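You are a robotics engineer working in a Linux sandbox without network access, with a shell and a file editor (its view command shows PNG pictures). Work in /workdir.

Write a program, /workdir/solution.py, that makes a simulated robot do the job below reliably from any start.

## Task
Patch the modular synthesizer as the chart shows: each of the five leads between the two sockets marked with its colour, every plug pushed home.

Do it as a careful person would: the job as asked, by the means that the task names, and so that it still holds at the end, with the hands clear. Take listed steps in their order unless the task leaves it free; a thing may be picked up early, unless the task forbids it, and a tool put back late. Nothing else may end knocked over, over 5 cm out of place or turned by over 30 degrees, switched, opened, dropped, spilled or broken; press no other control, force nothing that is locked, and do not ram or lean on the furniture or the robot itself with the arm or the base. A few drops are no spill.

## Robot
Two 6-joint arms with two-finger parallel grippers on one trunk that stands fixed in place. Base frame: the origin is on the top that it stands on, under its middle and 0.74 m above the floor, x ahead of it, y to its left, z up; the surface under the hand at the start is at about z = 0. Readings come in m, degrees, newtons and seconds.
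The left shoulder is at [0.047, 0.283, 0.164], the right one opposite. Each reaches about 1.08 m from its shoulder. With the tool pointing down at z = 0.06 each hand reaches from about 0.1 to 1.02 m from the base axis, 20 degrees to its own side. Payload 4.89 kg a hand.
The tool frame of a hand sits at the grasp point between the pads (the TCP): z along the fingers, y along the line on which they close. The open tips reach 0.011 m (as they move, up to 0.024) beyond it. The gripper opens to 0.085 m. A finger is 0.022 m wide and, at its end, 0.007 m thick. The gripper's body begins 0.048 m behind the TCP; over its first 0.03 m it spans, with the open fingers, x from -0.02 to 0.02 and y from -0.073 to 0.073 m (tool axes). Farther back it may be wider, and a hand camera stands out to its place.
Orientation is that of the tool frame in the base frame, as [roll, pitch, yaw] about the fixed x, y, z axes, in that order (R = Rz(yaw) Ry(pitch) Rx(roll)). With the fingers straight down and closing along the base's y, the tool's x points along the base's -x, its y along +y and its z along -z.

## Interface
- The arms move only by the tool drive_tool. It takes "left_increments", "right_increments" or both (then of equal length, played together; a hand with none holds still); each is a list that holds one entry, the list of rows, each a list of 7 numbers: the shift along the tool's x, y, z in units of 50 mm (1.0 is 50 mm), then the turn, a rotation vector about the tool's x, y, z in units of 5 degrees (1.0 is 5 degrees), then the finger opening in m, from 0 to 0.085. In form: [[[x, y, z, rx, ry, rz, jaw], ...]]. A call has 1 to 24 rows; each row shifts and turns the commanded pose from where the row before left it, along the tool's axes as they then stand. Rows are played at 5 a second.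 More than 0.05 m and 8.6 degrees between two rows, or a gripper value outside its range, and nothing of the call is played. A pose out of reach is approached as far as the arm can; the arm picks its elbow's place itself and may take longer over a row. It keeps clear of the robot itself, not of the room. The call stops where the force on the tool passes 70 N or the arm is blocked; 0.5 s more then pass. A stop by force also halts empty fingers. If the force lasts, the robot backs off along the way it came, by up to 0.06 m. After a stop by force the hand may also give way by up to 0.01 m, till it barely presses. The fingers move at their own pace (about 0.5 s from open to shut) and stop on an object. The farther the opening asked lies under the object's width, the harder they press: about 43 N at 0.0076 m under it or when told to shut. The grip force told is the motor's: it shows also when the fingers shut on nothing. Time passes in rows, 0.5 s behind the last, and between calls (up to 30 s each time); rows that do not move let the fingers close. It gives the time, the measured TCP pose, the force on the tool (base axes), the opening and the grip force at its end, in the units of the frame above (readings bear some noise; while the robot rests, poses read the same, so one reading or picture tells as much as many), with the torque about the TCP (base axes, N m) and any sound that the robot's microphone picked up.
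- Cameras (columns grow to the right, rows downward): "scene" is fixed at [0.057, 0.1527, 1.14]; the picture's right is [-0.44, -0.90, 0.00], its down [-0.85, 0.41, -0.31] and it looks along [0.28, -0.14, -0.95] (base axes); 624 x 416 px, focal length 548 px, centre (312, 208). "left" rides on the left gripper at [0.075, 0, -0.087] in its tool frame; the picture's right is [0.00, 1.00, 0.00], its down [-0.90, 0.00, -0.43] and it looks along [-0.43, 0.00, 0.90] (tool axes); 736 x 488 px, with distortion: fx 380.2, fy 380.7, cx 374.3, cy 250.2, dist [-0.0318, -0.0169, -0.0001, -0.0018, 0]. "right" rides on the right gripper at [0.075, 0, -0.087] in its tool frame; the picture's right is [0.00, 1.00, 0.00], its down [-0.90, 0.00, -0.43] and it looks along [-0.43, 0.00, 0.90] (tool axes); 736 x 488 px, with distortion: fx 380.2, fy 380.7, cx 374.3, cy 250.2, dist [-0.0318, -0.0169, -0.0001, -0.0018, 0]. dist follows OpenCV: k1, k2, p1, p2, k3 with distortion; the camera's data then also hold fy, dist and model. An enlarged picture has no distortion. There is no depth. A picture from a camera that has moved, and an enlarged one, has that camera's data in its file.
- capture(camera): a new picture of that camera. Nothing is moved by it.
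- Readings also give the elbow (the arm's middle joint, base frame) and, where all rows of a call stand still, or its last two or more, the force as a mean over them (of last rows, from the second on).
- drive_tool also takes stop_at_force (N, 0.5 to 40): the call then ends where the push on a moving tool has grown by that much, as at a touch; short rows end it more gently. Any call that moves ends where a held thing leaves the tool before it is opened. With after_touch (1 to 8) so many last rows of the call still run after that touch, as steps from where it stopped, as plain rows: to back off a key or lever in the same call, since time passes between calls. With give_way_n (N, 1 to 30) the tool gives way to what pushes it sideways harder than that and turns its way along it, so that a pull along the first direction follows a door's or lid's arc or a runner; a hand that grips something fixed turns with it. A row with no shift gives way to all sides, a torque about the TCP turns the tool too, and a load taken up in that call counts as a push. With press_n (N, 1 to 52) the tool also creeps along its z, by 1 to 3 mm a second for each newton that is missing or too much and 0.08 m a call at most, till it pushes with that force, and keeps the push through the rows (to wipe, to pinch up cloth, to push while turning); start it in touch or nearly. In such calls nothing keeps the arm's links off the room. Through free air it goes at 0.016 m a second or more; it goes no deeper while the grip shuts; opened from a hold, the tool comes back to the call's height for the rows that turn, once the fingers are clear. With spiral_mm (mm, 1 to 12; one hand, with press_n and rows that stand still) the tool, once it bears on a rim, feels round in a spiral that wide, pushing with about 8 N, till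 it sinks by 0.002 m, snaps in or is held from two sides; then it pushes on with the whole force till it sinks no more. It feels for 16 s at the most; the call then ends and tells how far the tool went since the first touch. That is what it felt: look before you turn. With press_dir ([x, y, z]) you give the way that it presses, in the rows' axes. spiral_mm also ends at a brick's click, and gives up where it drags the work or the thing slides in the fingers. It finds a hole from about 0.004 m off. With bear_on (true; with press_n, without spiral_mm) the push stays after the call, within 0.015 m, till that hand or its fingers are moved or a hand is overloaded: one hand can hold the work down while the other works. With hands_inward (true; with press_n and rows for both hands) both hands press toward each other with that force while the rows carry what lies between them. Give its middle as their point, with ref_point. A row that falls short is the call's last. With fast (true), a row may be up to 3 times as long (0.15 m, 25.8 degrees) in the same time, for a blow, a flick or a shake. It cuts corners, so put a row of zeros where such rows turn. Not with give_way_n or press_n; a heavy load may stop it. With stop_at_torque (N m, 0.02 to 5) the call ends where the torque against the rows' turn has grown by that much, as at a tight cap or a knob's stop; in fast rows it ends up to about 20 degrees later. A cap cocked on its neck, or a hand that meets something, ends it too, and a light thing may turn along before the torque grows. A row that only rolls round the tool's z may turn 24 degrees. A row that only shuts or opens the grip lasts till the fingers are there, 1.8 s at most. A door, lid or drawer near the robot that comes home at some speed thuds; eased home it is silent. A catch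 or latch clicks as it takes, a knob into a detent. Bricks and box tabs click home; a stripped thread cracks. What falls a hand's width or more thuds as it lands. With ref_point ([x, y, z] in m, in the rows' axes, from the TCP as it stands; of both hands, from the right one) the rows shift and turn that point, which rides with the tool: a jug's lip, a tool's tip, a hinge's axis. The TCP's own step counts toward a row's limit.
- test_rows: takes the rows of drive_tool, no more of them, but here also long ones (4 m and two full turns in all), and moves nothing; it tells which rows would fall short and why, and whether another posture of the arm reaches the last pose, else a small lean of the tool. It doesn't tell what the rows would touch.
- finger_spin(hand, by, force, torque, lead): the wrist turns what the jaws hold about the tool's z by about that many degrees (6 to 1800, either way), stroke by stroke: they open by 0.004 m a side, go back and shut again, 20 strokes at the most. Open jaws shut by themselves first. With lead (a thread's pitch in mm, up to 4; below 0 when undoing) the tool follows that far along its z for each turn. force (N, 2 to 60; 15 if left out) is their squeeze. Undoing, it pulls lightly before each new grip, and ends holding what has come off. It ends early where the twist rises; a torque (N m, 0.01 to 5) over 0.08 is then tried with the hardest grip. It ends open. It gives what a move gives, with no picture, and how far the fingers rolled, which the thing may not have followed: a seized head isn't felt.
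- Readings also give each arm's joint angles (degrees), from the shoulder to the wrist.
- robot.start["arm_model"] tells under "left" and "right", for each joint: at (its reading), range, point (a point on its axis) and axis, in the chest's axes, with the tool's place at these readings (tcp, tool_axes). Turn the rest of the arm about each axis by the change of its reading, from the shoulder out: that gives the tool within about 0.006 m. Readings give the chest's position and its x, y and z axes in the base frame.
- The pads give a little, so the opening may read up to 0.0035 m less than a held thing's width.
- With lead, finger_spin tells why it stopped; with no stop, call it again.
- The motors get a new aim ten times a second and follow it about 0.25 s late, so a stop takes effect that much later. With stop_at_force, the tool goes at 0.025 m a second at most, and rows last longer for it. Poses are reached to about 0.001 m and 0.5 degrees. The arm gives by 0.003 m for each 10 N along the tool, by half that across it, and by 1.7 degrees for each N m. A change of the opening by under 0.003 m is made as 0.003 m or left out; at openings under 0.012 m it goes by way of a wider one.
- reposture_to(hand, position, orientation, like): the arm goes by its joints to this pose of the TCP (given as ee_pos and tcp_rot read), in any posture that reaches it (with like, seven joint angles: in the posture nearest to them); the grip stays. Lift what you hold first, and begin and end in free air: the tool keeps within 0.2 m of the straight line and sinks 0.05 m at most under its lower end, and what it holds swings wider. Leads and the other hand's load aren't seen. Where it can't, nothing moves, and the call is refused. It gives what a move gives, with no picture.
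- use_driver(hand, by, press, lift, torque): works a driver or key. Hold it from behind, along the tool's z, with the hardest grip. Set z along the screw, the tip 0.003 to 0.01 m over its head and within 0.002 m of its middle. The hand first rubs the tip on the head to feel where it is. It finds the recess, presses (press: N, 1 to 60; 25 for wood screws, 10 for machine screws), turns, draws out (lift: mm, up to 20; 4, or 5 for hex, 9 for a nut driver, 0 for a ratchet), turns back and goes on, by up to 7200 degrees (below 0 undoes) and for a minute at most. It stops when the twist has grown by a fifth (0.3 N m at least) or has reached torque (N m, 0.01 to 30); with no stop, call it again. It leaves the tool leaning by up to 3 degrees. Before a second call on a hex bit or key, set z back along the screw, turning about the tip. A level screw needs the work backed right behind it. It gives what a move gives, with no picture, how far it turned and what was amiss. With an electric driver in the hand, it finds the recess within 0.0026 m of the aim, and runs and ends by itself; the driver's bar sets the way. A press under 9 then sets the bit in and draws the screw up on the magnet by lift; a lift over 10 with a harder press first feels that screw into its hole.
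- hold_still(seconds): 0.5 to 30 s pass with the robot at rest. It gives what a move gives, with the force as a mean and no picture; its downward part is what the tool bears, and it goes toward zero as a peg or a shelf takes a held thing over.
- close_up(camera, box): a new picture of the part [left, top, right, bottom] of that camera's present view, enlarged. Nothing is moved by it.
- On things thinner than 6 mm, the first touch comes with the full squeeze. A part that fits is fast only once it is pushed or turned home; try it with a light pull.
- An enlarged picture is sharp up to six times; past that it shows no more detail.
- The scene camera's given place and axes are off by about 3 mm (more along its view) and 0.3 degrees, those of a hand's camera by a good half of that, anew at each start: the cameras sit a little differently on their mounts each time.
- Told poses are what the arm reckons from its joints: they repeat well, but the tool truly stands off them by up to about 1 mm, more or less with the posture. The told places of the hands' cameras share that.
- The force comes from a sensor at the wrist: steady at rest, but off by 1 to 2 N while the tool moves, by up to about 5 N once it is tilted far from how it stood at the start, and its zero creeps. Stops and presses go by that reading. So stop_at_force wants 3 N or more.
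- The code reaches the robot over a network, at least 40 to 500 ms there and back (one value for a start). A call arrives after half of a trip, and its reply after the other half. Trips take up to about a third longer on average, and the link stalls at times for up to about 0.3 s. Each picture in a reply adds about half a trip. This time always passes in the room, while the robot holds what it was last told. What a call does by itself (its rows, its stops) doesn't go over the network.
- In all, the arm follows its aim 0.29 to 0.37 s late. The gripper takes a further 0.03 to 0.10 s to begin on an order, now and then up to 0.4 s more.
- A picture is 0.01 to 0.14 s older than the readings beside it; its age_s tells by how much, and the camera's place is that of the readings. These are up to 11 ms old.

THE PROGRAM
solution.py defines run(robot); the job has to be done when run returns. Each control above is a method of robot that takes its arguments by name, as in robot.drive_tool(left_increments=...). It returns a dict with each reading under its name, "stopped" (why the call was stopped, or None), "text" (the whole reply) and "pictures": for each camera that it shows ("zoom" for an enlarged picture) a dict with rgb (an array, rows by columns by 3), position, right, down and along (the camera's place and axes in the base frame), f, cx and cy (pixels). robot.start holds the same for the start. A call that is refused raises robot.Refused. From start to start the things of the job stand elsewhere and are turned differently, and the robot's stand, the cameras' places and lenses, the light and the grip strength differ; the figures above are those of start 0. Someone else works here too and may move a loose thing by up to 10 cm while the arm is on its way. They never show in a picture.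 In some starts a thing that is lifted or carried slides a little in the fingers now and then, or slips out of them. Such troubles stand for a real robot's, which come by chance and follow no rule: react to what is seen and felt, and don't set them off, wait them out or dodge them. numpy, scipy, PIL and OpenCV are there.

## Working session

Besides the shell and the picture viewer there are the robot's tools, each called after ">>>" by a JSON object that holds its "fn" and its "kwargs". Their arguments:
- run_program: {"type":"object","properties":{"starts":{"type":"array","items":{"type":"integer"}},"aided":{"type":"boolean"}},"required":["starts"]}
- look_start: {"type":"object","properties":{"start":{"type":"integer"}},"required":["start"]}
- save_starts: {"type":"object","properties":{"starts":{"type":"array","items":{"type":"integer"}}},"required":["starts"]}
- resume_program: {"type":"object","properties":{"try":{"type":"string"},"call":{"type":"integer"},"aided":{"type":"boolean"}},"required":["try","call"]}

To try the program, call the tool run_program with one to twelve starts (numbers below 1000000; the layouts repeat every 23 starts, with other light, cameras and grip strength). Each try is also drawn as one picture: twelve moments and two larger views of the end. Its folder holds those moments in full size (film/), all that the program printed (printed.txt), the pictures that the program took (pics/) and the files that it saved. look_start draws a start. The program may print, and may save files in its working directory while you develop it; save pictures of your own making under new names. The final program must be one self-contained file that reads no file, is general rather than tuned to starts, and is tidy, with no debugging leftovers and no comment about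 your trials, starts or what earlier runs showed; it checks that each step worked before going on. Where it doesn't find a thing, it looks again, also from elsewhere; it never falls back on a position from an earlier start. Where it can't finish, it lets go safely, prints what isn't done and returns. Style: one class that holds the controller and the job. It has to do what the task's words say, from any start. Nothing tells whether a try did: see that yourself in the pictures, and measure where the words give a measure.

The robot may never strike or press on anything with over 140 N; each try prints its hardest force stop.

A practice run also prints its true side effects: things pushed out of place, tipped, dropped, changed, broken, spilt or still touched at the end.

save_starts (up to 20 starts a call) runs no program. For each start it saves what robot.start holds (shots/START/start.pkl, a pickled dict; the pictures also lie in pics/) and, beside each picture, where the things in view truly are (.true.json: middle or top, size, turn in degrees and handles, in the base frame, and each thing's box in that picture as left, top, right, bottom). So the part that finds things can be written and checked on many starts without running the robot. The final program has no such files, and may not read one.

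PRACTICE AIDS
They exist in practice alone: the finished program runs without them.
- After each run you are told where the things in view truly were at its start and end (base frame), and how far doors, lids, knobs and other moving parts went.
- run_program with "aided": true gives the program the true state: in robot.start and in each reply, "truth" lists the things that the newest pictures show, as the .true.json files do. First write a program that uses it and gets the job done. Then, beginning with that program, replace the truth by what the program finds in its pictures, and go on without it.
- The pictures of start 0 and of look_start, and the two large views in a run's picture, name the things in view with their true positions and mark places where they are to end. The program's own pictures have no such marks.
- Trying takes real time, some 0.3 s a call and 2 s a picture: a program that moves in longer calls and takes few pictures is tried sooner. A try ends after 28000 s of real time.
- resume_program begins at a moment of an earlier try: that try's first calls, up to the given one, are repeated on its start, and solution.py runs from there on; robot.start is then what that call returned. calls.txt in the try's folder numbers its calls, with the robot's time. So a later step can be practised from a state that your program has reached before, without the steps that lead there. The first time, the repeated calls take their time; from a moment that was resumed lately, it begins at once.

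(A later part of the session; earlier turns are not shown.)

```bash
cd /workdir; cat src/4_pictures.py
```

```text
    # ------------------------------------------------------------------ pictures

    def snap(self, hand):
        return self.develop(hand, self.robot.capture(camera=hand)["pictures"][hand])

    def develop(self, hand, picture):
        """Turn a picture into a view: free of distortion and colour cast, with what may hide things in it."""
        f, cx, cy = picture["f"], picture["cx"], picture["cy"]
        lens = np.array([[f, 0, cx], [0, f, cy], [0, 0, 1]])
        taken = np.array([[f, 0, cx], [0, picture.get("fy", f), cy], [0, 0, 1]])
        distortion = np.array(picture.get("dist", np.zeros(5)), float)
        rgb = cv2.undistort(np.asarray(picture["rgb"], np.float32), taken, distortion, None, lens)
        if hand not in self.white:
            pixels = cv2.blur(rgb, (5, 5))[::4, ::4].reshape(-1, 3)
            value = pixels.max(axis=1)
            grey = pixels[(pixels.min(axis=1) > 0.6 * value) & (value > np.median(value)) & (value < 250)]
            self.white[hand] = np.median(grey / grey.mean(axis=1, keepdims=True), axis=0).astype(np.float32)
        axes = Rotation.from_matrix(np.array([picture[key] for key in ("right", "down", "along")])).as_matrix()
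        state = self.state(hand)
        eye = state.place - self.mount[hand][6:] + state.axes @ CAMERA
        view = Record(hand=hand, rgb=cv2.GaussianBlur(rgb / self.white[hand], (0, 0), 0.7), f=f, lens=lens,
                      centre=np.array([cx, cy]), told=(eye, axes),
                      fingers=[box for side in HANDS for box in self.finger_boxes(side)], tints={})
        self.mount_view(view, self.mount[hand])
        self.dump(view)  #D
        return view

    @staticmethod
    def mount_view(view, mount):
        """Correct a view's pose by its camera's shift and turn on the mount, and by its arm's offset."""
        eye, axes = view.told
        view.eye = eye + mount[:3] @ axes + mount[6:]
        view.axes = Rotation.from_rotvec(mount[3:6]).as_matrix() @ axes

    @staticmethod
    def project(view, points):
        local = (points - view.eye) @ view.axes.T
        return view.centre + view.f * local[..., :2] / np.maximum(local[..., 2:], 1e-3)

    @staticmethod
    def rays(view, pixels):
        return unit((np.asarray(pixels) - view.centre) / view.f @ view.axes[:2] + view.axes[2])

    def on_plane(self, view, pixels, point, normal=UP):
        rays = self.rays(view, pixels)
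        return view.eye + rays * ((point - view.eye) @ normal / (rays @ normal))[..., None]

    def triangulate(self, sightings):
        """The point nearest to the rays of (view, pixel) pairs, and how far the worst ray misses it."""
        rays = [(view.eye, self.rays(view, pixel)) for view, pixel in sightings]
        across = [np.eye(3) - np.outer(ray, ray) for _, ray in rays]
        point = np.linalg.solve(sum(across) + 1e-9 * np.eye(3), sum(m @ eye for m, (eye, _) in zip(across, rays)))
        return point, max(norm(m @ (point - eye)) for m, (eye, _) in zip(across, rays))

    @staticmethod
    def sample(image, pixels):
        return map_coordinates(image, [pixels[..., 1], pixels[..., 0]], order=1, cval=0.0)

    def visible(self, view, points):
        pixels = self.project(view, points)
        seen = np.all((pixels > 3) & (pixels < np.array(view.rgb.shape[1::-1]) - 4), axis=-1)
        for box in view.fingers + ([self.case] if self.case else []):
            seen &= ~box_hides(box, view.eye, points)
        return seen

    @staticmethod
    def tint(view, colour):
        """How strongly each pixel shows the colour, and the mask of the pixels that have it."""
        if colour not in view.tints:
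            red, green, blue = cv2.split(view.rgb)
            a, b, hue = red - (green + blue) / 2, (green - blue) * 0.866, np.radians(HUES[colour])
            along, across = a * np.cos(hue) + b * np.sin(hue), b * np.cos(hue) - a * np.sin(hue)
            strength = np.maximum(along - 1.5 * np.abs(across), 0).astype(np.float32)
            mask = strength > 0.3 * np.maximum(np.maximum(red, green), blue) + 4
            view.tints[colour] = Record(strength=strength, mask=mask.astype(np.float32))
        return view.tints[colour]

    def other_lead(self, view, colour, pixels):
        """Whether a lead of another colour shows at these pixels, and so may hide this one."""
        return sum(self.sample(self.tint(view, name).mask, pixels) for name in HUES if name != colour) > 0.5

    def blobs(self, view, colour, thickness):
        """Patches of a colour that are thicker than so many pixels (a number, or one for each pixel)."""
        mask = cv2.morphologyEx(self.tint(view, colour).mask.astype(np.uint8), cv2.MORPH_CLOSE, np.ones((3, 3)))
        depth = cv2.distanceTransform(mask, cv2.DIST_L2, cv2.DIST_MASK_PRECISE)
        count, labels = cv2.connectedComponents((2 * depth - 1 > thickness).astype(np.uint8))
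        found = []
        for label in range(1, count):
            rows, columns = np.nonzero(labels == label)
            radius = depth[rows, columns].max()
            pixels = np.column_stack([columns, rows])
            middle = np.average(pixels, axis=0, weights=depth[rows, columns] ** 2)
            seeds = []
            for index in np.argsort(norm(pixels - middle) / 20 - depth[rows, columns]):
                seed = Record(pixel=pixels[index], radius=depth[rows[index], columns[index]])
                if seed.radius > 0.75 * radius and all(norm(seed.pixel - old.pixel) > old.radius for old in seeds):
                    seeds.append(seed)
            found.append(Record(pixel=middle, radius=radius, reach=norm(pixels - middle).max(), seeds=seeds))
        return found

    # ------------------------------------------------------------------ finding the synthesizer and the chart

    def find_rings(self, view, height):
        """Pixels of the sockets in a view: bright rings round a dark hole, on a dark panel."""
        step, corner, size = 0.001, np.array([0.0, -0.5, height]), (750, 1000)
        to_view = view.lens @ view.axes @ np.column_stack([step * AHEAD, step * LEFT, corner - view.eye])
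        plan = cv2.warpPerspective(view.rgb.min(axis=2), to_view, size, flags=cv2.INTER_LINEAR | cv2.WARP_INVERSE_MAP,
                                   borderValue=255)

        def around(radius):
            shifts = [np.round(radius / step * heading(angle)[:2]).astype(int) for angle in np.arange(12) * np.pi / 6]
            return np.sort([np.roll(plan, shift, axis=(0, 1)) for shift in shifts], axis=0)

        ring, outside = around(0.0065)[2], around(0.0108)[9]
        score = cv2.blur((ring - np.maximum(outside, cv2.blur(plan, (3, 3)))) / (ring + 20), (3, 3))
        rows, columns = np.nonzero((score == cv2.dilate(score, np.ones((21, 21)))) & (score > 0.15))
        offsets = np.stack(np.meshgrid(*[np.arange(-5, 5.1, 0.25)] * 2), axis=-1).reshape(-1, 2)
        offsets = offsets[norm(offsets) < 4.6]
        holes = []
        for middle in np.column_stack([columns, rows]).astype(float):
            for _ in range(5):
                grey = self.sample(plan, middle + offsets)
                dark = np.clip(np.percentile(grey, 55) - grey, 0, None) + 1e-6
                middle = middle + dark @ offsets / dark.sum()
            holes.append(corner + step * np.append(middle, 0))
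        return self.project(view, np.reshape(holes, (-1, 3)))

    def measure_panel(self, views):
        """Fit the sockets, and the cameras' true places on their mounts, to the rings that the views agree on."""
        tracks = []
        for view in views:
            for pixel in self.find_rings(view, CASE_HEIGHT):
                point = self.on_plane(view, pixel, CASE_HEIGHT * UP)
                near = [track for track in tracks if norm(track.point - point) < 0.015]
                if not near:
                    tracks.append(Record(point=point, sightings=[]))
                (near or tracks[-1:])[0].sightings.append((view, pixel))
        tracks = [track for track in tracks
                  if len(track.sightings) >= max(2, 0.6 * sum(self.visible(view, track.point) for view in views))
                  and self.triangulate(track.sightings)[1] < 0.008]
        tracks = [track for track in tracks if not any(
            norm(track.point - other.point) < 0.035 and len(other.sightings) > len(track.sightings) for other in tracks)]
        if len(tracks) < 2 * len(HUES):
            return False

        def unpack(values):
            points = np.column_stack([values[19:].reshape(-1, 2), np.full(len(tracks), values[18])])
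            return {"left": values[:9], "right": values[9:18]}, points

        def misfit(values):
            mounts, points = unpack(values)
            for view in views:
                self.mount_view(view, mounts[view.hand])
            errors = [(self.project(view, point) - pixel) / 0.5
                      for track, point in zip(tracks, points) for view, pixel in track.sightings]
            return np.concatenate(errors + [values[:18] / np.tile(np.repeat([0.0015, 0.003, 0.0005], 3), 2)])

        first = np.concatenate([np.zeros(18), [CASE_HEIGHT]] + [track.point[:2] for track in tracks])
        fit = least_squares(misfit, first, loss="soft_l1", x_scale=0.001)
        self.log("panel", len(tracks), "rms", np.sqrt(np.mean(misfit(fit.x) ** 2)) * 0.5, fit.x[:19] * 1000)  #D
        self.mount, self.sockets = unpack(fit.x)
        steps = np.array([b - a for a, b in itertools.combinations(self.sockets, 2)])
        angles = np.arctan2(steps[:, 1], steps[:, 0])
        trial = np.radians(np.arange(-30, 30, 0.1))
        yaw = trial[np.argmax(np.exp(20 * (np.cos(4 * (angles - trial[:, None])) - 1)) @ norm(steps))]
        axes = spin(UP, yaw)
        local = self.sockets @ axes
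        low = local.min(axis=0) * [1, 1, 0] - [CASE_FRONT, CASE_SIDE, 0]
        high = local.max(axis=0) * [1, 1, 0] + [CASE_BACK, CASE_SIDE, CASE_HEIGHT]
        self.case = Record(middle=axes @ (low + high) / 2, axes=axes, half=(high - low) / 2)
        last_row = self.sockets[local[:, 0] > local[:, 0].max() - 0.01]
        knobs = last_row + axes[:, 0] * KNOB_BEHIND + 0.004 * UP
        brackets = [level(self.case.middle) + sign * axes[:, 1] * (self.case.half[1] + 0.007) - 0.006 * UP
                    for sign in (1, -1)]
        self.bumps = np.array([[*point, 0.015] for point in (*knobs, *brackets)])
        return True

    def read_chart(self, views):
        """Find the chart's coloured dots in two views and lay their pattern over the sockets."""
        dots = []
        for colour in HUES:
            rounds = [[blob for blob in self.blobs(view, colour, 7) if blob.reach < blob.radius - 2] for view in views]
            for a, b in itertools.product(*rounds):
                point, miss = self.triangulate([(views[0], a.pixel), (views[1], b.pixel)])
                if miss < 0.002 and 0.03 < point[2] < CHART_HEIGHT and point[0] > self.case.middle[0]:
                    dots.append((colour, point))
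        points = np.reshape([point for _, point in dots], (-1, 3))
        self.log("dots", len(dots))  #D
        if len(dots) < 2 * len(HUES):
            return False
        planes = [(a, unit(cross(b - a, c - a))) for a, b, c in itertools.combinations(points, 3)
                  if norm(cross(b - a, c - a)) > 0.002]
        planes = [(a, normal) for a, normal in planes if abs(normal[1]) < 0.6]
        if not planes:
            return False
        on_sheet = max((np.abs((points - a) @ normal) < 0.004 for a, normal in planes), key=np.sum)
        colours, points = [colour for (colour, _), keep in zip(dots, on_sheet) if keep], points[on_sheet]
        if any(colours.count(colour) != 2 for colour in HUES):
            return False
        origin = points.mean(axis=0)
        normal = np.linalg.svd(points - origin)[2][2]
        sheet = frame(normal * -np.sign(normal[0]), UP)
        drawn = (points - origin) @ sheet[:, :2]
        real = ((self.sockets - self.case.middle) @ self.case.axes)[:, :2]

        best = None
        for scale in itertools.product(np.arange(0.5, 1.6, 0.05), repeat=2):
            for anchor in real:
                nearest = norm(((drawn - drawn[0]) / scale + anchor)[:, None] - real).argmin(axis=1)
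                if len(set(nearest)) < len(drawn) or (best and np.array_equal(nearest, best.nearest)):
                    continue
                plane = np.column_stack([real, np.ones(len(real))])
                mapping = np.linalg.lstsq(plane[nearest], drawn, rcond=None)[0]
                if norm(plane[nearest] @ mapping - drawn).max() > 0.005 or np.abs(mapping[[0, 1], [1, 0]]).max() > 0.1:
                    continue
                spare = origin + np.delete(plane, nearest, axis=0) @ mapping @ sheet[:, :2].T
                grey = views[0].rgb.mean(axis=2)
                hole, paper = (self.sample(grey, self.project(views[0], spare + shift * sheet[:, 1]))
                               for shift in (0, 0.012))
                marked = np.sum(hole < 0.75 * paper)
                if not best or marked > best.marked:
                    best = Record(nearest=nearest, marked=marked, middle=origin + sheet[:, 1] * mapping[2, 1])
        if not best:
            return False
        self.patch = {colour: [int(i) for i, name in zip(best.nearest, colours) if name == colour] for colour in HUES}
        foot = best.middle - sheet[:, 0] * best.middle[2] / sheet[2, 0]
        half = np.array([CHART_HEIGHT / sheet[2, 0] / 2, CHART_WIDTH / 2, 0.1])
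        self.chart = Record(middle=foot + sheet @ (half * [1, 0, -1]), axes=sheet, half=half)
        self.wall = (foot + sheet[:, 0] * 2 * half[0])[0] + 0.02
        return True

    # ------------------------------------------------------------------ finding plugs

    def outline(self, view, plug):
        """Points on the edge of a plug's barrel and tail as the view sees it, and directions out of that edge."""
        towards = view.eye - point_on(plug, BARREL_MIDDLE)
        near = unit(towards - plug.axis * (towards @ plug.axis))
        across = cross(plug.axis, near)
        points, outward = [], []
        stations = [(s, BARREL_RADIUS) for s in np.linspace(PIN_END + 0.003, BARREL_END - 0.003, 6)]
        if abs(unit(towards) @ plug.axis) < 0.75:
            stations += [(BARREL_END + 0.006, 0.0039), (BARREL_END + 0.009, 0.0035)]
        for side in (across, -across):
            for station, radius in stations:
                points.append(point_on(plug, station) + radius * side)
                outward.append(side)
            for station, sign in ((PIN_END, 1), (BARREL_END, -1)):
                rim = point_on(plug, station)
                facing = unit(view.eye - rim) @ plug.axis * sign
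                bulge = -near if facing > 0 else near
                angles = (52, 62) if sign < 0 else (35, 45, 55) if facing > 0 else (8, 24, 40)
                for angle in np.radians(angles):
                    radial = np.cos(angle) * bulge + np.sin(angle) * side
                    tangent = cross(plug.axis, radial)
                    normal = unit(cross(tangent, view.eye - rim))
                    points.append(rim + BARREL_RADIUS * radial)
                    outward.append(normal * np.sign(normal @ (radial + sign * plug.axis)))
        return np.array(points), np.array(outward)

    def edges(self, view, colour, plug, search):
        """Where the colour really ends near the points of a plug's outline that are in sight."""
        points, outward = self.outline(view, plug)
        seen = self.visible(view, points) & self.visible(view, points + 0.001 * outward)
        points, outward = points[seen], outward[seen]
        pixels = self.project(view, points)
        normals = unit(self.project(view, points + 0.0005 * outward) - pixels)
        reach = max(search * view.f / norm(view.eye - plug.tip), 2.0) + 1
        offsets = np.arange(-reach, reach + 0.01, 0.25)
        probes = pixels[:, None] + offsets[:, None] * normals[:, None]
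        tint = self.tint(view, colour)
        strength = self.sample(tint.strength, probes)
        fall = -gaussian_filter1d(strength, 2, axis=1, order=1, mode="nearest") * 4
        fall *= self.sample(tint.mask, probes - 2 * normals[:, None]) > 0.5
        peak, each = np.argmax(fall, axis=1), np.arange(len(points))
        good = fall[each, peak] > 0.08 * strength.max(axis=1) + 1.5
        good &= (peak > 1) & (peak < len(offsets) - 2)
        good &= self.sample(tint.mask, probes[each, peak] + 3.5 * normals) < 0.5
        borders = np.where(good[:, None], probes[each, peak], pixels)
        clear = ~(self.other_lead(view, colour, borders + 1.5 * normals) | self.other_lead(view, colour, borders + 3 * normals))
        good &= clear
        return Record(points=points[good], ends=np.sign(np.round(outward[good] @ plug.axis, 3)), normals=normals[good],
                      pixels=borders[good], expected=clear.sum())

    def fit_plug(self, views, colour, guess, spread=(0.01, 0.01, 0.01, 0.5, 0.5), sideways=None, search=0.005):
        """Move a guessed plug till its outline lies on the edges in the views; None if there are hardly any.

        The spread tells how far off the guess may be: shifted lengthwise, sideways and across; turned sideways
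        and across. Sideways is level unless given. Shading draws the edges in, which is fitted along.
        """
        pivot = point_on(guess, BARREL_MIDDLE)
        sideways = cross(guess.axis, UP) + 1e-6 * LEFT if sideways is None else sideways
        axes = frame(guess.axis, sideways)[:, [2, 0, 1]]
        prior = np.array([*spread, 0.5, 0.001])

        def placed(values):
            axis = unit(guess.axis + axes[:, 1:] @ values[3:5])
            return Record(tip=pivot + axes @ values[:3] + axis * BARREL_MIDDLE, axis=axis)

        def errors(values, plug, found):
            moved = placed(values)
            turn = frame(plug.axis, sideways) @ frame(moved.axis, sideways).T
            points = [(edge.points - plug.tip - np.outer(edge.ends * values[6], plug.axis)) @ turn + moved.tip
                      for edge in found]
            return values[5] - EDGE_INSET + np.concatenate([
                np.sum((self.project(view, part) - edge.pixels) * edge.normals, axis=1)
                for view, part, edge in zip(views, points, found)])

        values = np.zeros(7)
        for reach in (search, search, search / 2, 0.0018, 0.0015):
            plug = placed(values)
            found = [self.edges(view, colour, plug, reach) for view in views]
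            if sum(len(edge.points) for edge in found) < 6:
                return None
            for _ in range(4):
                error = errors(values, plug, found)
                slope = np.column_stack([(errors(values + step, plug, found) - error) / 1e-5 for step in 1e-5 * np.eye(7)])
                weight = 2 / (1 + (error / (reach * 600)) ** 2)
                values = values - np.linalg.solve(slope.T * weight @ slope + np.diag(prior ** -2.0),
                                                  slope.T @ (weight * error) + values / prior ** 2)
        close = np.split(np.abs(errors(values, plug, found)) < 1.5, np.cumsum([len(edge.points) for edge in found])[:-1])
        plug = placed(values)
        plug.support = min(int(part.sum()) for part in close)
        plug.match = min((part.sum() + 1) / (edge.expected + 1) for part, edge in zip(close, found))
        plug.foot = sum(int(np.sum(part & (edge.ends > 0))) for part, edge in zip(close, found))
        plug.inset = values[5:] * [1, 1000]  #D
        return plug

    def find_cable(self, views, colour):
        """Stretches of cable that lie straight and alone on the table in two views, each as a pin that would lie there."""
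        rows, columns = np.nonzero(self.tint(views[0], colour).mask)
        points = self.on_plane(views[0], np.column_stack([columns, rows]), CABLE_RADIUS * UP)
        points = points[self.sample(self.tint(views[1], colour).mask, self.project(views[1], points)) > 0.5]
        stretches = []
        for point in points[np.unique(np.round(points / 0.012), axis=0, return_index=True)[1]]:
            near = points[norm(points - point) < 0.018]
            middle = near.mean(axis=0)
            _, spread, directions = np.linalg.svd((near - middle) / np.sqrt(len(near)), full_matrices=False)
            around = middle + 0.014 * np.array([heading(angle) for angle in np.arange(0, 2 * np.pi, 0.1)])
            if (spread[0] > 0.009 and spread[1] < CABLE_RADIUS
                    and not self.other_lead(views[0], colour, self.project(views[0], around)).any()):
                stretches.append(Record(tip=level(middle) + 0.0125 * directions[0] + BARREL_RADIUS * UP, axis=directions[0]))
        return stretches

    def likeness(self, views, colour, middle, axes):
        """For each axis, how much the views look like a plug with this barrel middle that points that way."""
        score = np.zeros(len(axes))
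        for view in views:
            mask = self.tint(view, colour).mask
            across = unit(np.cross(axes, view.eye - middle))
            for stations, sideways, weight in (((0.031, 0.037, 0.051, 0.057), (-0.0045, 0, 0.0045), 1.0),
                                               ((0.032, 0.044, 0.056), (-0.010, 0.010), -0.5),
                                               ((0.065, 0.070, 0.076), (0,), 0.4),
                                               ((0.068,), (-0.007, 0.007), -0.2),
                                               ((0.008, 0.014, 0.020), (0,), -0.4)):
                points = np.array([middle + (BARREL_MIDDLE - station) * axes + offset * across
                                   for station in stations for offset in sideways])
                pixels = self.project(view, points)
                shown = np.where(self.visible(view, points), self.sample(mask, pixels), 0.5)
                shown = np.maximum(shown, 0.5 * self.other_lead(view, colour, pixels) * (weight > 0))
                score += weight * shown.mean(axis=0)
        return score / len(views)

    def find_plugs(self, views, colour):
        """The plugs of a colour that two views both show, the most certain first."""
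        seeds = []
        for view in views:
            rows, columns = np.indices(view.rgb.shape[:2])
            sink = ((columns - view.centre[0]) * view.axes[0, 2] + (rows - view.centre[1]) * view.axes[1, 2]
                    + view.f * view.axes[2, 2])
            per_metre = np.maximum(-sink, 0.3 * view.f) / max(view.eye[2] - 0.02, 0.05)
            seeds.append([seed for blob in self.blobs(view, colour, 0.009 * per_metre) for seed in blob.seeds])
        index = np.arange(400) + 0.5
        rise = 1 - index / 200
        directions = np.column_stack([np.sqrt(1 - rise ** 2) * wave(2.39996 * index) for wave in (np.cos, np.sin)]
                                     + [rise])

        def on_chart(middle):
            return self.chart and box_distance(self.chart, middle) < (0.003 if middle[2] < 0.02 else 0.012)

        guesses = []
        for a, b in itertools.product(*seeds):
            middle, miss = self.triangulate([(views[0], a.pixel), (views[1], b.pixel)])
            sizes = [seed.radius * ((middle - view.eye) @ view.axes[2]) / view.f for seed, view in zip((a, b), views)]
            if (miss < 0.003 and -0.03 < middle[2] < 0.4 and 0.005 < min(sizes) and max(sizes) < 0.012
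                    and not on_chart(middle)):
                score = self.likeness(views, colour, middle, directions) - 0.1 * np.abs(rise)
                guesses.append((score.max(), middle, directions[np.argmax(score)]))

        def known(middle):
            return any(norm(self.project(view, middle) - self.project(view, point_on(other, BARREL_MIDDLE)))
                       < 0.011 * view.f / norm(middle - view.eye) for other in plugs for view in views)

        plugs = []
        for _, middle, axis in sorted(guesses, key=lambda guess: -guess[0])[:12]:
            plug = not known(middle) and self.fit_plug(views, colour, Record(tip=middle + axis * BARREL_MIDDLE, axis=axis))
            if plug:
                middle = point_on(plug, BARREL_MIDDLE)
                score, reverse = self.likeness(views, colour, middle, np.array([plug.axis, -plug.axis]))
                self.log("  cand", colour, middle * 1000, plug.axis, score, reverse, plug.match, plug.support, plug.inset)  #D
                if (plug.match > 0.4 and score > max(reverse + 0.15, 0.8) and score + plug.match > 1.7 and plug.support > 5
                        and middle[2] > 0 and not on_chart(middle) and not known(middle)):
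                    plugs.append(plug)
        return plugs
```

```bash
cd /workdir; cat src/5_looking.py src/7_job.py src/9_run.py
```

```text
    # ------------------------------------------------------------------ looking

    def snap_from(self, hand, place, axes):
        """A view from this pose, or from the nearest one that is free."""
        shifts = [np.array(shift) for shift in itertools.product((0, -0.03, -0.06), (0, -0.03, 0.03), (0, 0.04))]
        poses = [(10 * norm(shift), place + shift, axes) for shift in shifts]
        self.travel(self.reachable(hand, poses, JAW_OPEN), {hand: JAW_OPEN})
        return self.snap(hand)

    def in_sight(self, state, target):
        eye = state.place + state.axes @ CAMERA
        links, palm = self.spheres(self.state(OTHER[state.hand]))
        body = np.vstack([*links, palm, *self.spheres(state)[0][:3]])
        return (np.all(segment_distance(eye, target, body[:, :3]) > body[:, 3] + 0.005)
                and not any(box_hides(box, eye, target) for box in (self.case, self.chart, POLE) if box))

    def stereo(self, hand, target, facing, distance, slant=0.0):
        """Two views of a place from side by side, if possible with the camera on the facing side of the hand."""
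        poses = []
        for yaw, lean, farther in itertools.product(np.radians(np.arange(0, 360, 20)), (0, 0.3, -0.3, 0.55), (0, 0.07)):
            side = heading(yaw)
            axes = frame(-UP * np.cos(lean) - side * np.sin(lean), side)
            poses.append((0.3 * angle_between(side, unit(level(facing))) + abs(lean - slant) + 5 * farther,
                          target - axes[:, 2] * (distance + farther) - axes[:, 1] * 0.2 * distance, axes))

        def options():
            for option in self.reachable(hand, poses, JAW_OPEN):
                first = option.goals[hand]
                option.second = self.shifted(first, first.axes[:, 1] * 0.4 * distance)
                if (option.second and np.abs(option.second.joints - first.joints).max() < 0.8
                        and self.clearance({hand: option.second}, None, {hand: JAW_OPEN}, True) >= MARGIN
                        and self.in_sight(first, target) and self.in_sight(option.second, target)):
                    yield option

        second = self.travel(options(), {hand: JAW_OPEN}).second
        views = [self.snap(hand)]
        self.glide(second, step=0.04)
        return views + [self.snap(hand)]

    def free_plugs(self, views, colour):
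        """The plugs of a colour in the views that are neither in a socket nor in a hand."""
        plugs = self.find_plugs(views, colour)
        for plug, index in itertools.product(plugs, set(self.missing(colour)) & set(self.trails)):
            offset = plug.tip - self.sockets[index]
            if plug.axis[2] < -0.95 and norm(level(offset)) < 0.006 and offset[2] < 0:
                self.filled[index], self.proud[index] = colour, max(offset[2] + PIN_END, 0)
        taken = [self.sockets[index] + (0.016 + self.proud.get(index, 0)) * UP
                 for index, name in self.filled.items() if name == colour]
        taken += [point_on(self.plug_in(self.state(hand)), BARREL_MIDDLE) for hand in HANDS if self.held[hand]]
        plugs = [plug for plug in plugs if all(norm(point_on(plug, BARREL_MIDDLE) - point) > 0.02 for point in taken)]
        for plug in plugs:
            plug.views = views
        return [self.rest(plug, colour) for plug in plugs[:2]]

    def note_plugs(self, views):
        for colour in HUES:
            if self.missing(colour):
                plugs = self.free_plugs(views, colour)
                unseen = [old for old in self.loose[colour]
                          if not all(self.visible(view, point_on(old, BARREL_MIDDLE)) for view in views)]
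                self.loose[colour] = (plugs + unseen)[:2]

    def survey(self):
        """Measure the panel with both cameras, read the chart and note where the leads lie."""
        down = frame(-UP, -AHEAD)
        panel_views, chart_views = [], []
        self.park("right")
        for hand in HANDS:
            side = SIDE[hand] * LEFT
            for spot in ((0.33, 0), (0.3, 0.2), (0.3, -0.2), (0.42, 0), (0.22, 0)):
                view = self.snap_from(hand, np.array([*spot, 0.33]), down)
                rings = self.on_plane(view, self.find_rings(view, CASE_HEIGHT), CASE_HEIGHT * UP)
                if len(rings) >= 2 * len(HUES):
                    break
            else:
                raise RuntimeError("the synthesizer's sockets were not found")
            middle = np.median(rings, axis=0)
            panel_views += [view, self.snap_from(hand, middle + 0.03 * side + 0.2 * UP, frame(-UP, side)),
                            self.snap_from(hand, middle + 0.04 * AHEAD + 0.15 * UP, frame(-UP - 0.45 * AHEAD, -AHEAD)),
                            self.snap_from(hand, middle - 0.03 * side + 0.2 * UP, frame(-UP, -side))]
            chart_views.append(self.snap_from(hand, middle * LEFT + 0.06 * side + [0.4, 0, 0.35],
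                                              frame(0.7 * AHEAD - UP, -AHEAD)))
            if hand == "left":
                self.park(hand)
        if not self.measure_panel(panel_views):
            raise RuntimeError("the synthesizer's sockets could not be measured")
        for view in chart_views:
            self.mount_view(view, self.mount[view.hand])
        others = itertools.product((0.33, 0.42), (0, 0.1, -0.1), (0.5, 0.9))
        while not self.read_chart(chart_views):
            x, y, lean = next(others, (None, None, None))
            if x is None:
                raise RuntimeError("the chart could not be read")
            chart_views = [self.snap_from("right", np.array([x, y + shift, 0.36]), frame(lean * AHEAD - UP, -AHEAD))
                           for shift in (-0.05, 0.05)]
        self.log("patch", self.patch, "wall", self.wall, self.sockets.T * 1000)  #D
        for hand in ("right", "left"):
            side = SIDE[hand] * LEFT
            self.note_plugs(self.stereo(hand, level(self.case.middle) + 0.28 * side, side, 0.33))
            self.park(hand)
        self.log("loose", {c: [(p.tip * 1000).round() for p in ps] for c, ps in self.loose.items()})  #D

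    def hand_for(self, place):
        return "left" if place[1] > self.case.middle[1] else "right"

    def missing(self, colour):
        return [index for index in self.patch[colour] if index not in self.filled]

    def unfinished(self, colour):
        return any(index not in self.filled or index in self.proud for index in self.patch[colour])

    # ------------------------------------------------------------------ the job

    def search(self, colour):
        """Look for a loose plug: first where its lead was laid out, then over the whole table."""
        middle = level(self.case.middle)
        spots = [level(self.sockets[index]) + 0.22 * self.trails[index]
                 for index in self.patch[colour] if index in self.filled]
        spots += [middle + shift for shift in (0.3 * LEFT, -0.3 * LEFT, 0.07 * UP + 0.05 * LEFT, 0.07 * UP - 0.05 * LEFT)]
        spots += [middle + [x, sign * y, 0] for x, y in ((-0.17, 0.15), (0.15, 0.3), (0.12, 0.05), (0, 0.5))
                  for sign in (1, -1)]
        for spot in spots:
            hand = self.hand_for(spot)
            self.park(OTHER[hand])
            self.scene()  #D
            self.note_plugs(self.stereo(hand, spot, SIDE[hand] * LEFT, 0.3))
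            self.log("SEARCH", spot * 1000, [(p.tip * 1000, p.axis) for p in self.loose[colour]])  #D
            if self.loose[colour]:
                return
            if not self.missing(colour):
                break
        raise RuntimeError(f"no loose {colour} plug was found")

    def choose_pick(self, colour, hands):
        """The best (hand, plug) among the loose plugs of a colour, or None."""
        choices = []
        for hand, plug in itertools.product(hands, self.loose[colour]):
            other = OTHER[hand]
            option = next(self.grip_options(hand, plug, self.pin_grips(plug), {other: self.parked(other)}), None)
            if not option:
                continue
            cost = option.cost - 3 * SIDE[hand] * plug.tip[1]
            if self.anchor(colour) is None:
                landing = next(self.landings(other, colour, self.curl(colour, plug)), Record(cost=2))
                cost += 2 * landing.cost + 2.5 * SIDE[hand] * plug.tip[1]
            choices.append((cost, hand, plug))
        self.log("choices", [(round(c, 2), h, (p.tip * 1000).round()) for c, h, p in choices])  #D
        return self.ranked(choices)[0][1:] if choices else None

    def look_closely(self, colour):
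        """Find a loose plug of the colour and measure it from near by; gives the hand that has looked."""
        if not self.loose[colour]:
            self.search(colour)
        plug = self.loose[colour][0]
        hand, plug = self.choose_pick(colour, HANDS) or (self.hand_for(plug.tip), plug)
        self.park(OTHER[hand])
        for turn, slant in ((0, 0), (1.5, 0.55), (-1.5, 0.55)):
            views = self.stereo(hand, point_on(plug, BARREL_MIDDLE), spin(UP, turn) @ plug.axis, 0.19, slant)
            self.note_plugs(views)
            self.loose[colour] = [seen for seen in self.loose[colour] if getattr(seen, "views", None) is views]
            if self.loose[colour]:
                return hand
        raise RuntimeError(f"the {colour} plug is no longer where it was seen")

    def fetch(self, colour):
        """Get a plug of the colour into a hand; a lead whose loose plugs are out of reach is moved first."""
        for _ in range(3):
            hand = self.look_closely(colour)
            choice = self.choose_pick(colour, [hand])
            if choice:
                return self.pick(hand, colour, choice[1])
            if self.choose_pick(colour, HANDS):
                continue
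            if self.anchor(colour) is not None:
                return self.unplug(next(index for index in self.patch[colour] if index in self.filled))
            self.tug(colour, self.loose[colour][self.random.integers(len(self.loose[colour]))])
        raise RuntimeError(f"no {colour} plug can be gripped")

    def next_lead(self):
        """The lead to go on with: one that is begun, else the one that is the least in the others' way."""
        options = []
        for colour in HUES:
            if self.unfinished(colour):
                begun = self.anchor(colour) is not None
                costs = [] if begun else [option[0] for curl in (1, -1) for option in self.trail_options(colour, curl)]
                options.append((min(costs, default=2) - 4 * begun + 3 * (self.failures[colour] // 4), colour))
        self.log("order", [(round(c, 2), n) for c, n in options])  #D
        return min(options)[1] if options else None

    def patch_one(self, colour):
        """Bring one plug of a lead into its socket."""
        fast = sorted((index for index in self.patch[colour] if index in self.filled), key=lambda i: i not in self.proud)
        if fast and self.setbacks % 4 == 3:
            self.unplug(fast[0])
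        elif fast and fast[0] in self.proud:
            self.press(fast[0])
            return
        else:
            self.fetch(colour)
        for hand in HANDS:
            if self.held[hand] and self.held[hand].by_pin:
                self.hand_over(hand)
        hand = next(hand for hand in HANDS if self.held[hand])
        self.park(OTHER[hand])
        self.insert(hand, *(self.lay_out(hand) if self.anchor(colour) is None else self.bring_over(hand)))

    def inspect(self):
        """Look the patch over from several sides, and note the plugs that have come out or stand proud."""
        readings = {index: [] for index in self.filled}
        for bearing, index in itertools.product((0.9, 1.5, 0.4, 2.0, 0, 1.2), sorted(readings)):
            if index not in readings or bearing in [seen_from for seen_from, _ in readings[index]]:
                continue
            hand = self.hand_for(self.sockets[index] + 0.02 * LEFT)
            self.park(OTHER[hand])
            poses = []
            for yaw, lean, distance in itertools.product((0, 0.25, -0.25, 0.5), (0.25, 0.1), (0.31, 0.35, 0.39)):
                side = spin(UP, -SIDE[hand] * (bearing + yaw)) @ -AHEAD
                axes = frame(-UP * np.cos(lean) - side * np.sin(lean), side)
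                poses.append((abs(yaw) - 2 * lean + 4 * distance,
                              self.sockets[index] - axes @ (CAMERA + distance * unit([-0.3, 0, 0.9])), axes))
            self.travel(self.reachable(hand, poses, JAW_OPEN), {hand: JAW_OPEN})
            view = self.snap(hand)
            rings = self.on_plane(view, self.find_rings(view, self.sockets[0][2]), self.sockets[0])
            for other in sorted(readings):
                sight = view.eye - self.sockets[other]
                if other != index and (norm(sight) > 0.42 or unit(sight)[2] > 0.93):
                    continue
                proud = self.standing(other, view)
                readings[other].append((bearing, proud))
                heights = [height for _, height in readings[other] if height is not None]
                if proud is None and np.any(norm(rings - self.sockets[other]) < 0.003):
                    self.loose[self.filled.pop(other)] = []
                elif len(heights) > 1 and min(heights[-2:]) > 0.002:
                    self.proud[other] = np.median(heights)
                elif proud is None or abs(proud) > 0.002:
                    continue
                del readings[other]
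        self.log("INSPECT", list(readings), self.proud, len(self.filled))  #D

    def recover(self):
        """After a setback, get the hands free and clear."""
        for hand in HANDS:
            if self.lost(hand):
                self.loose[self.held[hand].colour], self.held[hand] = [], None
            height = self.state(hand).place[2]
            if height < (0.12 if self.held[hand] else 0.28):
                self.withdraw(hand, (0.08 if self.held[hand] else 0.3 - height) * UP)
        for hand in sorted(HANDS, key=lambda hand: bool(self.held[hand])):
            if self.held[hand]:
                self.put_down(hand)
            self.park(hand)

    def attempt(self, step, *arguments):
        try:
            step(*arguments)
            return True
        except (RuntimeError, self.robot.Refused) as setback:
            self.log("SETBACK", setback)  #D
            self.scene()  #D
            self.setbacks, self.trouble = self.setbacks + 1, setback
            return False

    def let_go(self, hand):
        """Lower a plug that cannot be laid down as far as it goes, and open the fingers."""
        for _ in range(12):
            lower = self.shifted(self.state(hand), -0.03 * UP)
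            if not lower or self.clearance({hand: lower}, roomy=True) < MARGIN or self.play([{hand: lower}], stop_at_force=SNAG):
                break
        self.loose[self.held[hand].colour], self.held[hand] = [], None
        self.set_jaw(hand, 0.04)

    def get_clear(self):
        if not any(self.attempt(self.recover) for _ in range(3)):
            for hand in HANDS:
                if self.held[hand]:
                    self.attempt(self.let_go, hand)
            any(self.attempt(self.recover) for _ in range(3))

    def work(self):
        for _ in range(ROUNDS):
            colour = self.next_lead()
            if not colour:
                self.attempt(self.inspect)
                colour = self.next_lead()
            if not colour:
                return
            if self.attempt(self.patch_one, colour):
                self.setbacks = 0
            else:
                self.failures[colour] += 1
                self.get_clear()

    def run(self):
        if any(self.attempt(self.survey) for _ in range(3)):
            self.work()
        self.get_clear()
        self.scene()  #D
        undone = [colour for colour in HUES if not self.patch or self.unfinished(colour)]
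        if undone:
            print(f"Not patched: {', '.join(undone)} ({self.trouble}).")


def run(robot):
    Patcher(robot).run()
```

```bash
cd /workdir; sed -n 1,280p src/6_hands.py
```

```text
    # ------------------------------------------------------------------ picking a plug up

    def pin_grips(self, plug):
        """Ways to pinch a plug's pin from above, as (cost, place, axes)."""
        sideways = unit(cross(plug.axis, UP) + 1e-6 * LEFT)
        grips = []
        for lean, roll, depth in itertools.product(np.radians([0, 10, -10, 20, -20, 34, -34]),
                                                   np.radians([0, 12, -12, 25, -25]), (0.0053, 0.004, 0.0028)):
            down = spin(plug.axis, roll) @ cross(plug.axis, sideways)
            axes = frame(down * np.cos(lean) - plug.axis * np.sin(lean), plug.axis)
            deep = depth - 0.022 * max(np.sin(lean), 0)
            back = PIN_END - 0.0045 - (deep + BARREL_RADIUS) * max(-np.tan(lean), 0)
            corner = point_on(plug, back) + deep * down
            cost = abs(lean) + 1.5 * abs(roll) + 150 * (0.0053 - depth) + 0.3 * angle_between(axes[:, 2], -UP)
            cost += 2 * (lean < -0.2)  # leaves the other hand no room, but serves to lay the plug elsewhere
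            grips.append((cost, corner + axes @ [0.011, 0, -FINGERTIP], axes))
        return self.ranked(grips)

    def grip_options(self, hand, plug, grips, others=None):
        """Those of the grips that this hand can make, each with the state above it from which it goes down."""
        neighbours = [self.plug_spheres(other) for plugs in self.loose.values() for other in plugs
                      if norm(other.tip - plug.tip) > 0.005]
        neighbours = np.vstack([np.zeros((0, 4))] + neighbours)
        for cost, place, axes in grips:
            state = self.posture(hand, place, axes)
            if not state or self.clearance({hand: state}, others, {hand: 0.006}) < 0.0008:
                continue
            for width, approach in itertools.product((0.03, 0.02, 0.014), (UP, -axes[:, 2])):
                way = [self.shifted(state, rise * approach) for rise in (0, 0.025, 0.05, 0.075, 0.1)]
                if (all(way) and abs(way[-1].joints[5] - state.joints[5]) < 1
                        and self.gap(self.spheres(state, width)[1], neighbours) > 0.002
                        and all(self.clearance({hand: step}, others, {hand: width}) > 0.0008 for step in way)):
                    yield Record(goals={hand: way[-1]}, grip=state, width=width, approach=approach, cost=cost)
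                    break

    def rest(self, plug, colour):
        """The measured plug, laid flat on the table or the panel if that is where it lies."""
        middle = point_on(plug, BARREL_MIDDLE)
        on_case = box_distance(self.case, level(middle) + 0.03 * UP) < 0
        height = BARREL_RADIUS + CASE_HEIGHT * on_case
        eye = np.mean([view.eye for view in plug.views], axis=0)
        plug.lying = middle[2] < height + 0.006 and abs(plug.axis[2]) < 0.35
        if plug.lying:
            axis = unit(level(plug.axis))
            middle = eye + (middle - eye) * (height - eye[2]) / (middle[2] - eye[2])
            flat = self.fit_plug(plug.views, colour, Record(tip=middle + axis * BARREL_MIDDLE, axis=axis),
                                 (0.005, 0.005, 1e-5, 0.3, 1e-3), search=0.002)
            if flat:
                plug.tip, plug.axis = flat.tip, flat.axis
        return plug

    def curl(self, colour, plug):
        """The side of a plug to which its lead curls: 1 for left, -1 for right, 0 if the other plug is unknown."""
        return np.sign(sum((other.tip - plug.tip) @ cross(UP, plug.axis) for other in self.loose[colour]))

    def grips(self, hand, radius):
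        return abs(self.width(hand) - 2 * radius) < 0.003

    def pinch(self, hand, option, shift, lying):
        """Go down to a grip, for a lying thing till the fingertips touch, and close the fingers; gives the state there."""
        self.glide(self.shifted(option.grip, shift + 0.008 * option.approach))
        goal = option.grip.place + shift - 0.004 * lying * UP
        if self.nudge(hand, goal - self.state(hand).place, step=0.002, stop_at_force=3.5):
            self.nudge(hand, 0.0008 * UP)
        state = self.state(hand)
        self.log("  down", (state.place - option.grip.place) * 1000)  #D
        self.set_jaw(hand, 0.0)
        return state

    def pick(self, hand, colour, plug):
        """Pinch a plug by its pin and lift it."""
        self.log("PICK", hand, colour, plug.tip * 1000, plug.axis)  #D
        option = self.travel(self.grip_options(hand, plug, self.pin_grips(plug)))
        self.log("grip", option.cost, option.width, option.approach, option.grip.axes[:, 2])  #D
        self.jaw[hand] = option.width
        self.glide(self.shifted(option.grip, 0.05 * option.approach))
        view = self.snap(hand)
        still = self.fit_plug([view], colour, plug, (0.005, 0.005, 0.0005, 0.1, 0.02))
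        self.log("still", still and (still.match, still.support, (still.tip - plug.tip) * 1000))  #D
        crept = still and point_on(still, PIN_END) - point_on(plug, PIN_END)
        if not still or still.match < 0.5 or norm(crept) > 0.006:
            self.glide(option.goals[hand])
            raise RuntimeError(f"the {colour} plug is no longer where it was seen")
        crept *= max(0, 1 - 0.0015 / (norm(crept) + 1e-9))
        state = self.pinch(hand, option, crept, plug.lying)
        if not self.grips(hand, PIN_RADIUS):
            self.set_jaw(hand, option.width)
            self.glide(option.goals[hand])
            raise RuntimeError(f"the fingers did not close on the {colour} pin")
        flat = np.array([1, 0, 1])
        self.held[hand] = Record(colour=colour, by_pin=True, tip=(plug.tip + crept - state.place) @ state.axes * flat,
                                 axis=unit(plug.axis @ state.axes * flat))
        self.curls[colour] = self.curl(colour, plug)
        self.loose[colour] = [other for other in self.loose[colour] if norm(other.tip - plug.tip) > 0.005]
        self.glide(option.goals[hand])

    def pulls(self, hand, colour, plug, stretches):
        """Options for drawing a plug to a freer place by one of these stretches of its cable, the best first."""
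        pulls = []
        for stretch, bearing, length in itertools.product(stretches, np.radians(np.arange(0, 360, 20)), (0.08, 0.14)):
            pull, lead = length * heading(bearing), level(stretch.tip - plug.tip)
            if pull @ lead > 0:
                pin = level(stretch.tip + pull) - norm(lead) * unit(lead + pull)
                cost = self.crowding(colour, pin) + 0.3 * angle_between(unit(pull), unit(lead))
                cost += 8 * norm(stretch.tip - point_on(plug, PLUG_END))
                cost += sum(20 * max(0.07 - norm(level(other.tip - pin)), 0) for other in self.loose[colour])
                pulls.append((cost, stretch, pull))
        for cost, stretch, pull in self.ranked(pulls)[:200]:
            if not hasattr(stretch, "option"):
                stretch.option = next(self.grip_options(hand, stretch, self.pin_grips(stretch)[:30]), None)
            lifted = stretch.option and self.shifted(stretch.option.grip, 0.025 * stretch.option.approach)
            end = lifted and self.shifted(lifted, pull)
            way = end and self.leg({hand: lifted}, {hand: end})
            if way and all(self.clearance(states, None, {hand: 0.03}) > 0.004 for states in way):
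                yield Record(**vars(stretch.option), way=[{hand: lifted}] + way, pull=pull)

    def tug(self, colour, plug):
        """Draw a plug whose pin cannot be gripped where it lies along the table by its cable."""
        hand = self.hand_for(plug.tip)
        self.park(OTHER[hand])
        stretches = self.find_cable(self.stereo(hand, point_on(plug, 0.13), plug.axis, 0.25), colour)
        option = self.travel(self.pulls(hand, colour, plug, stretches))
        self.log("TUG", hand, colour, plug.tip * 1000, len(stretches), option.grip.place * 1000, option.pull * 1000)  #D
        self.jaw[hand] = option.width
        self.pinch(hand, option, np.zeros(3), True)
        if self.width(hand) > CABLE_RADIUS:
            self.play(option.way, stop_at_force=SNAG)
            self.loose[colour] = []
        self.log("tugged", self.width(hand), self.force(hand))  #D
        self.set_jaw(hand, 0.03)
        self.withdraw(hand, HOVER * UP)

    # ------------------------------------------------------------------ handing it over

    def aim(self, hand, hold, tip, axis, sideways):
        """The state in which a hand that holds a plug in this way has its tip here, pointing along the axis."""
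        axes = frame(axis, sideways) @ frame(hold.axis, LEFT).T
        return self.posture(hand, tip - axes @ hold.tip, axes)

    def taking(self, taker, plug, sideways):
        """The taker's states for a handover: two to look from, one in line with the plug, and the grip."""
        grip = self.aim(taker, BARREL_HOLD, plug.tip, plug.axis, sideways)
        if not grip:
            return None
        shifts = [(0.005, 0.035, -0.09), (0.005, -0.035, -0.09), (0, 0, -0.06)]
        states = [self.shifted(grip, grip.axes @ shift) for shift in shifts] + [grip]
        return states if all(states) and np.ptp([state.joints[5] for state in states]) < 1 else None

    def meetings(self, giver, anchor=None):
        """Options for where to hand the held plug over, the best first; the anchor is where its cable is fast."""
        taker, hold, now = OTHER[giver], self.held[giver], self.state(giver)
        places = []
        for x, y, z, bearing in itertools.product(np.arange(0.2, 0.51, 0.05), np.arange(-0.5, 0.51, 0.05), (0.16, 0.23),
                                                  np.radians(np.arange(0, 360, 15))):
            tip, outward = np.array([x, y, z]), heading(bearing)
            cost = 0.4 * angle_between(outward, SIDE[giver] * LEFT) + 2 * z
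            if anchor is None:
                cost += 2 * norm(level(tip - now.place)) + abs(x - 0.33) - 4 * z
            else:
                span = norm(tip - 0.062 * outward + 0.037 * UP - anchor)
                if span > SPAN - 0.02:
                    continue
                cost += 5 * abs(span - 0.23) + 0.8 * angle_between(outward, unit(level(tip - anchor))) + abs(x - 0.33)
            cost += 8 * self.loop_depth(beads(tip, tip - 0.14 * outward + 0.12 * UP, 0.03, 0.1))
            places.append((cost, tip, outward))
        options = []
        for cost, tip, outward in sorted(places, key=lambda place: place[0])[:1500]:
            for extra, pitch in ((0, 0.55), (0.25, 0.85), (0.4, 0.25)):
                axis, sideways = outward * np.cos(pitch) - UP * np.sin(pitch), cross(outward, UP)
                state = self.aim(giver, hold, tip, axis, sideways)
                if state:
                    options.append((cost + extra + 0.25 * abs(state.joints[5] - now.joints[5]), state, sideways))
        for cost, state, sideways in self.ranked(options):
            steps = self.taking(taker, self.plug_in(state), sideways)
            away = self.shifted(state, -0.08 * state.axes[:, 2])
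            if (steps and away and self.clearance({giver: state}, {taker: steps[0]}, {taker: 0.04}, True) >= MARGIN
                    and self.clearance({giver: away}, {taker: steps[-1]}, {giver: 0.03, taker: 0.04}) >= 0.006
                    and all(self.clearance({taker: step}, {giver: state}, {taker: 0.04}, step is not steps[-1])
                            >= (0.006 if step is steps[-1] else MARGIN) for step in steps[::-1])):
                yield Record(goals={giver: state}, cost=cost)

    def anchor(self, colour):
        fast = [self.sockets[index] + (PLUG_END - PIN_END) * UP for index in self.patch[colour] if index in self.filled]
        return fast[0] if fast else None

    def hand_over(self, giver):
        """Pass the plug that one hand holds by the pin to the other, which takes it by the barrel."""
        taker, colour = OTHER[giver], self.held[giver].colour
        self.park(taker)
        option = self.travel(option for option in self.meetings(giver, self.anchor(colour))
                             if self.clearance(option.goals, roomy=True) >= MARGIN)
        self.log("meeting", option.cost)  #D
        state = self.state(giver)
        plug = self.plug_in(state)
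        self.log("HANDOVER", giver, plug.tip * 1000, plug.axis)  #D
        steps = self.taking(taker, plug, state.axes[:, 1])
        if not steps:
            raise RuntimeError("the plug is out of the other hand's reach")
        self.travel(iter([Record(goals={taker: steps[0]})]), {taker: 0.04})
        views = [self.snap(taker)]
        self.glide(steps[1])
        views.append(self.snap(taker))
        seen = self.fit_plug(views, colour, plug, (0.005, 0.002, 0.004, 0.03, 0.15), state.axes[:, 1])
        self.log("seen", seen and (seen.match, seen.support, (seen.tip - plug.tip) @ state.axes * 1000, (seen.axis - plug.axis) @ state.axes))  #D
        if not seen or seen.match < 0.6:
            seen = next((found for found in self.find_plugs(views, colour) if norm(found.tip - plug.tip) < 0.04), None)
        if not seen:
            raise RuntimeError(f"the {colour} plug was not seen in the {giver} hand")
        steps = self.taking(taker, seen, state.axes[:, 1])
        if not steps or self.clearance({taker: steps[3]}, None, {taker: 0.04}) < 0.002:
            raise RuntimeError(f"the {colour} plug lies awkwardly in the {giver} hand")
        self.glide(steps[2])
        self.glide(steps[3], step=0.015)
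        if norm(self.state(taker).place - steps[3].place) > 0.001:
            self.glide(steps[3])
        grip = self.state(taker)
        self.set_jaw(taker, 0.0)
        if not self.grips(taker, BARREL_RADIUS):
            self.set_jaw(taker, 0.04)
            self.glide(steps[2])
            raise RuntimeError(f"the fingers did not close on the {colour} barrel")
        flat = np.array([1, 0, 1])
        self.set_jaw(giver, 0.03)
        self.held[giver] = None
        self.held[taker] = Record(colour=colour, by_pin=False, tip=(seen.tip - grip.place) @ grip.axes * flat,
                                  axis=unit(seen.axis @ grip.axes * flat))
        self.glide(self.shifted(state, -0.08 * state.axes[:, 2]))

    def check_grip(self, hand):
        if not self.grips(hand, BARREL_RADIUS):
            raise RuntimeError(f"the {self.held[hand].colour} plug has slipped from the fingers")

    def check_hold(self, hand):
        """See where the plug sits in the fingers now."""
        self.check_grip(hand)
        state, hold, view = self.state(hand), self.held[hand], self.snap(hand)
        plug = self.plug_in(state)
        fits = [self.fit_plug([view], hold.colour, Record(tip=point_on(plug, back), axis=plug.axis),
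                              (0.004, 0.0005, 0.001, 0.01, 0.03), state.axes[:, 1]) for back in (0, -0.007, 0.007, -0.014)]
        fits = [fit for fit in fits if fit and fit.match > 0.45]
        self.log("hold", [(round(seen.match, 2), seen.support, seen.foot, (((seen.tip - state.place) @ state.axes - hold.tip) * 1000).round(1)) for seen in fits])  #D
        if fits:
            seen = max(fits, key=lambda fit: fit.support + 3 * fit.foot - 200 * norm(fit.tip - plug.tip))
            hold.tip = (seen.tip - state.place) @ state.axes * [1, 0, 1]
            hold.axis = unit(seen.axis @ state.axes * [1, 0, 1])

    # ------------------------------------------------------------------ plugging it in

    def upright(self, hand, tip, trail):
        """The state with the held plug pointing down, its tip here and its cable leaving towards the trail."""
        hold = self.held[hand] if self.held[hand] and not self.held[hand].by_pin else BARREL_HOLD
        return self.aim(hand, hold, tip, -UP, cross(UP, trail))

    def descent(self, hand, index, trail):
        """The states on the way down into a socket, if the hand can take it; else None."""
        states = [self.upright(hand, self.sockets[index] + height * UP, trail) for height in (HOVER, 0.03, 0, -PIN_END)]
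        others = {OTHER[hand]: self.parked(OTHER[hand])}
        if (all(states) and np.ptp([state.joints[5] for state in states]) < 1
                and all(self.clearance({hand: state}, others, {hand: 0.028}, skip=index) >= 0.004
                        for state in states[::-1])):
            return states
        return None

    def covering(self, colour, ends):
        """How much a lead's loop would be in the way of the other leads' empty sockets; ends are (socket, trail)."""
        (a, a_trail), (b, b_trail) = ((self.sockets[index], trail) for index, trail in ends)
        for reach in np.arange(0.13, 0, -0.01):
            corners = np.array([a, a + reach * a_trail, b + reach * b_trail, b])
            if norm(np.diff(corners, axis=0)).sum() < 0.85 * CABLE_LENGTH:
                break
        empty = self.sockets[[index for name in HUES if name != colour for index in self.missing(name)]]
        gaps = np.min([segment_distance(*pair, empty) for pair in zip(corners, corners[1:])], axis=0)
        return np.exp(-(gaps / 0.035) ** 2).sum()

    def crowding(self, colour, spot):
        """How hard a pin would be to reach at this place on the table."""
        others = [point_on(plug, np.linspace(0, 0.22, 23)) for name in HUES if name != colour for plug in self.loose[name]]
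        limits = [box_distance(self.case, spot) - 0.08, box_distance(self.chart, spot) - 0.09, self.wall - 0.12 - spot[0],
                  norm(spot) - 0.26, 0.45 - abs(spot[1]),
                  *(norm(level(spot - arm.points[0])) - 0.24 for arm in self.arms.values()),
```

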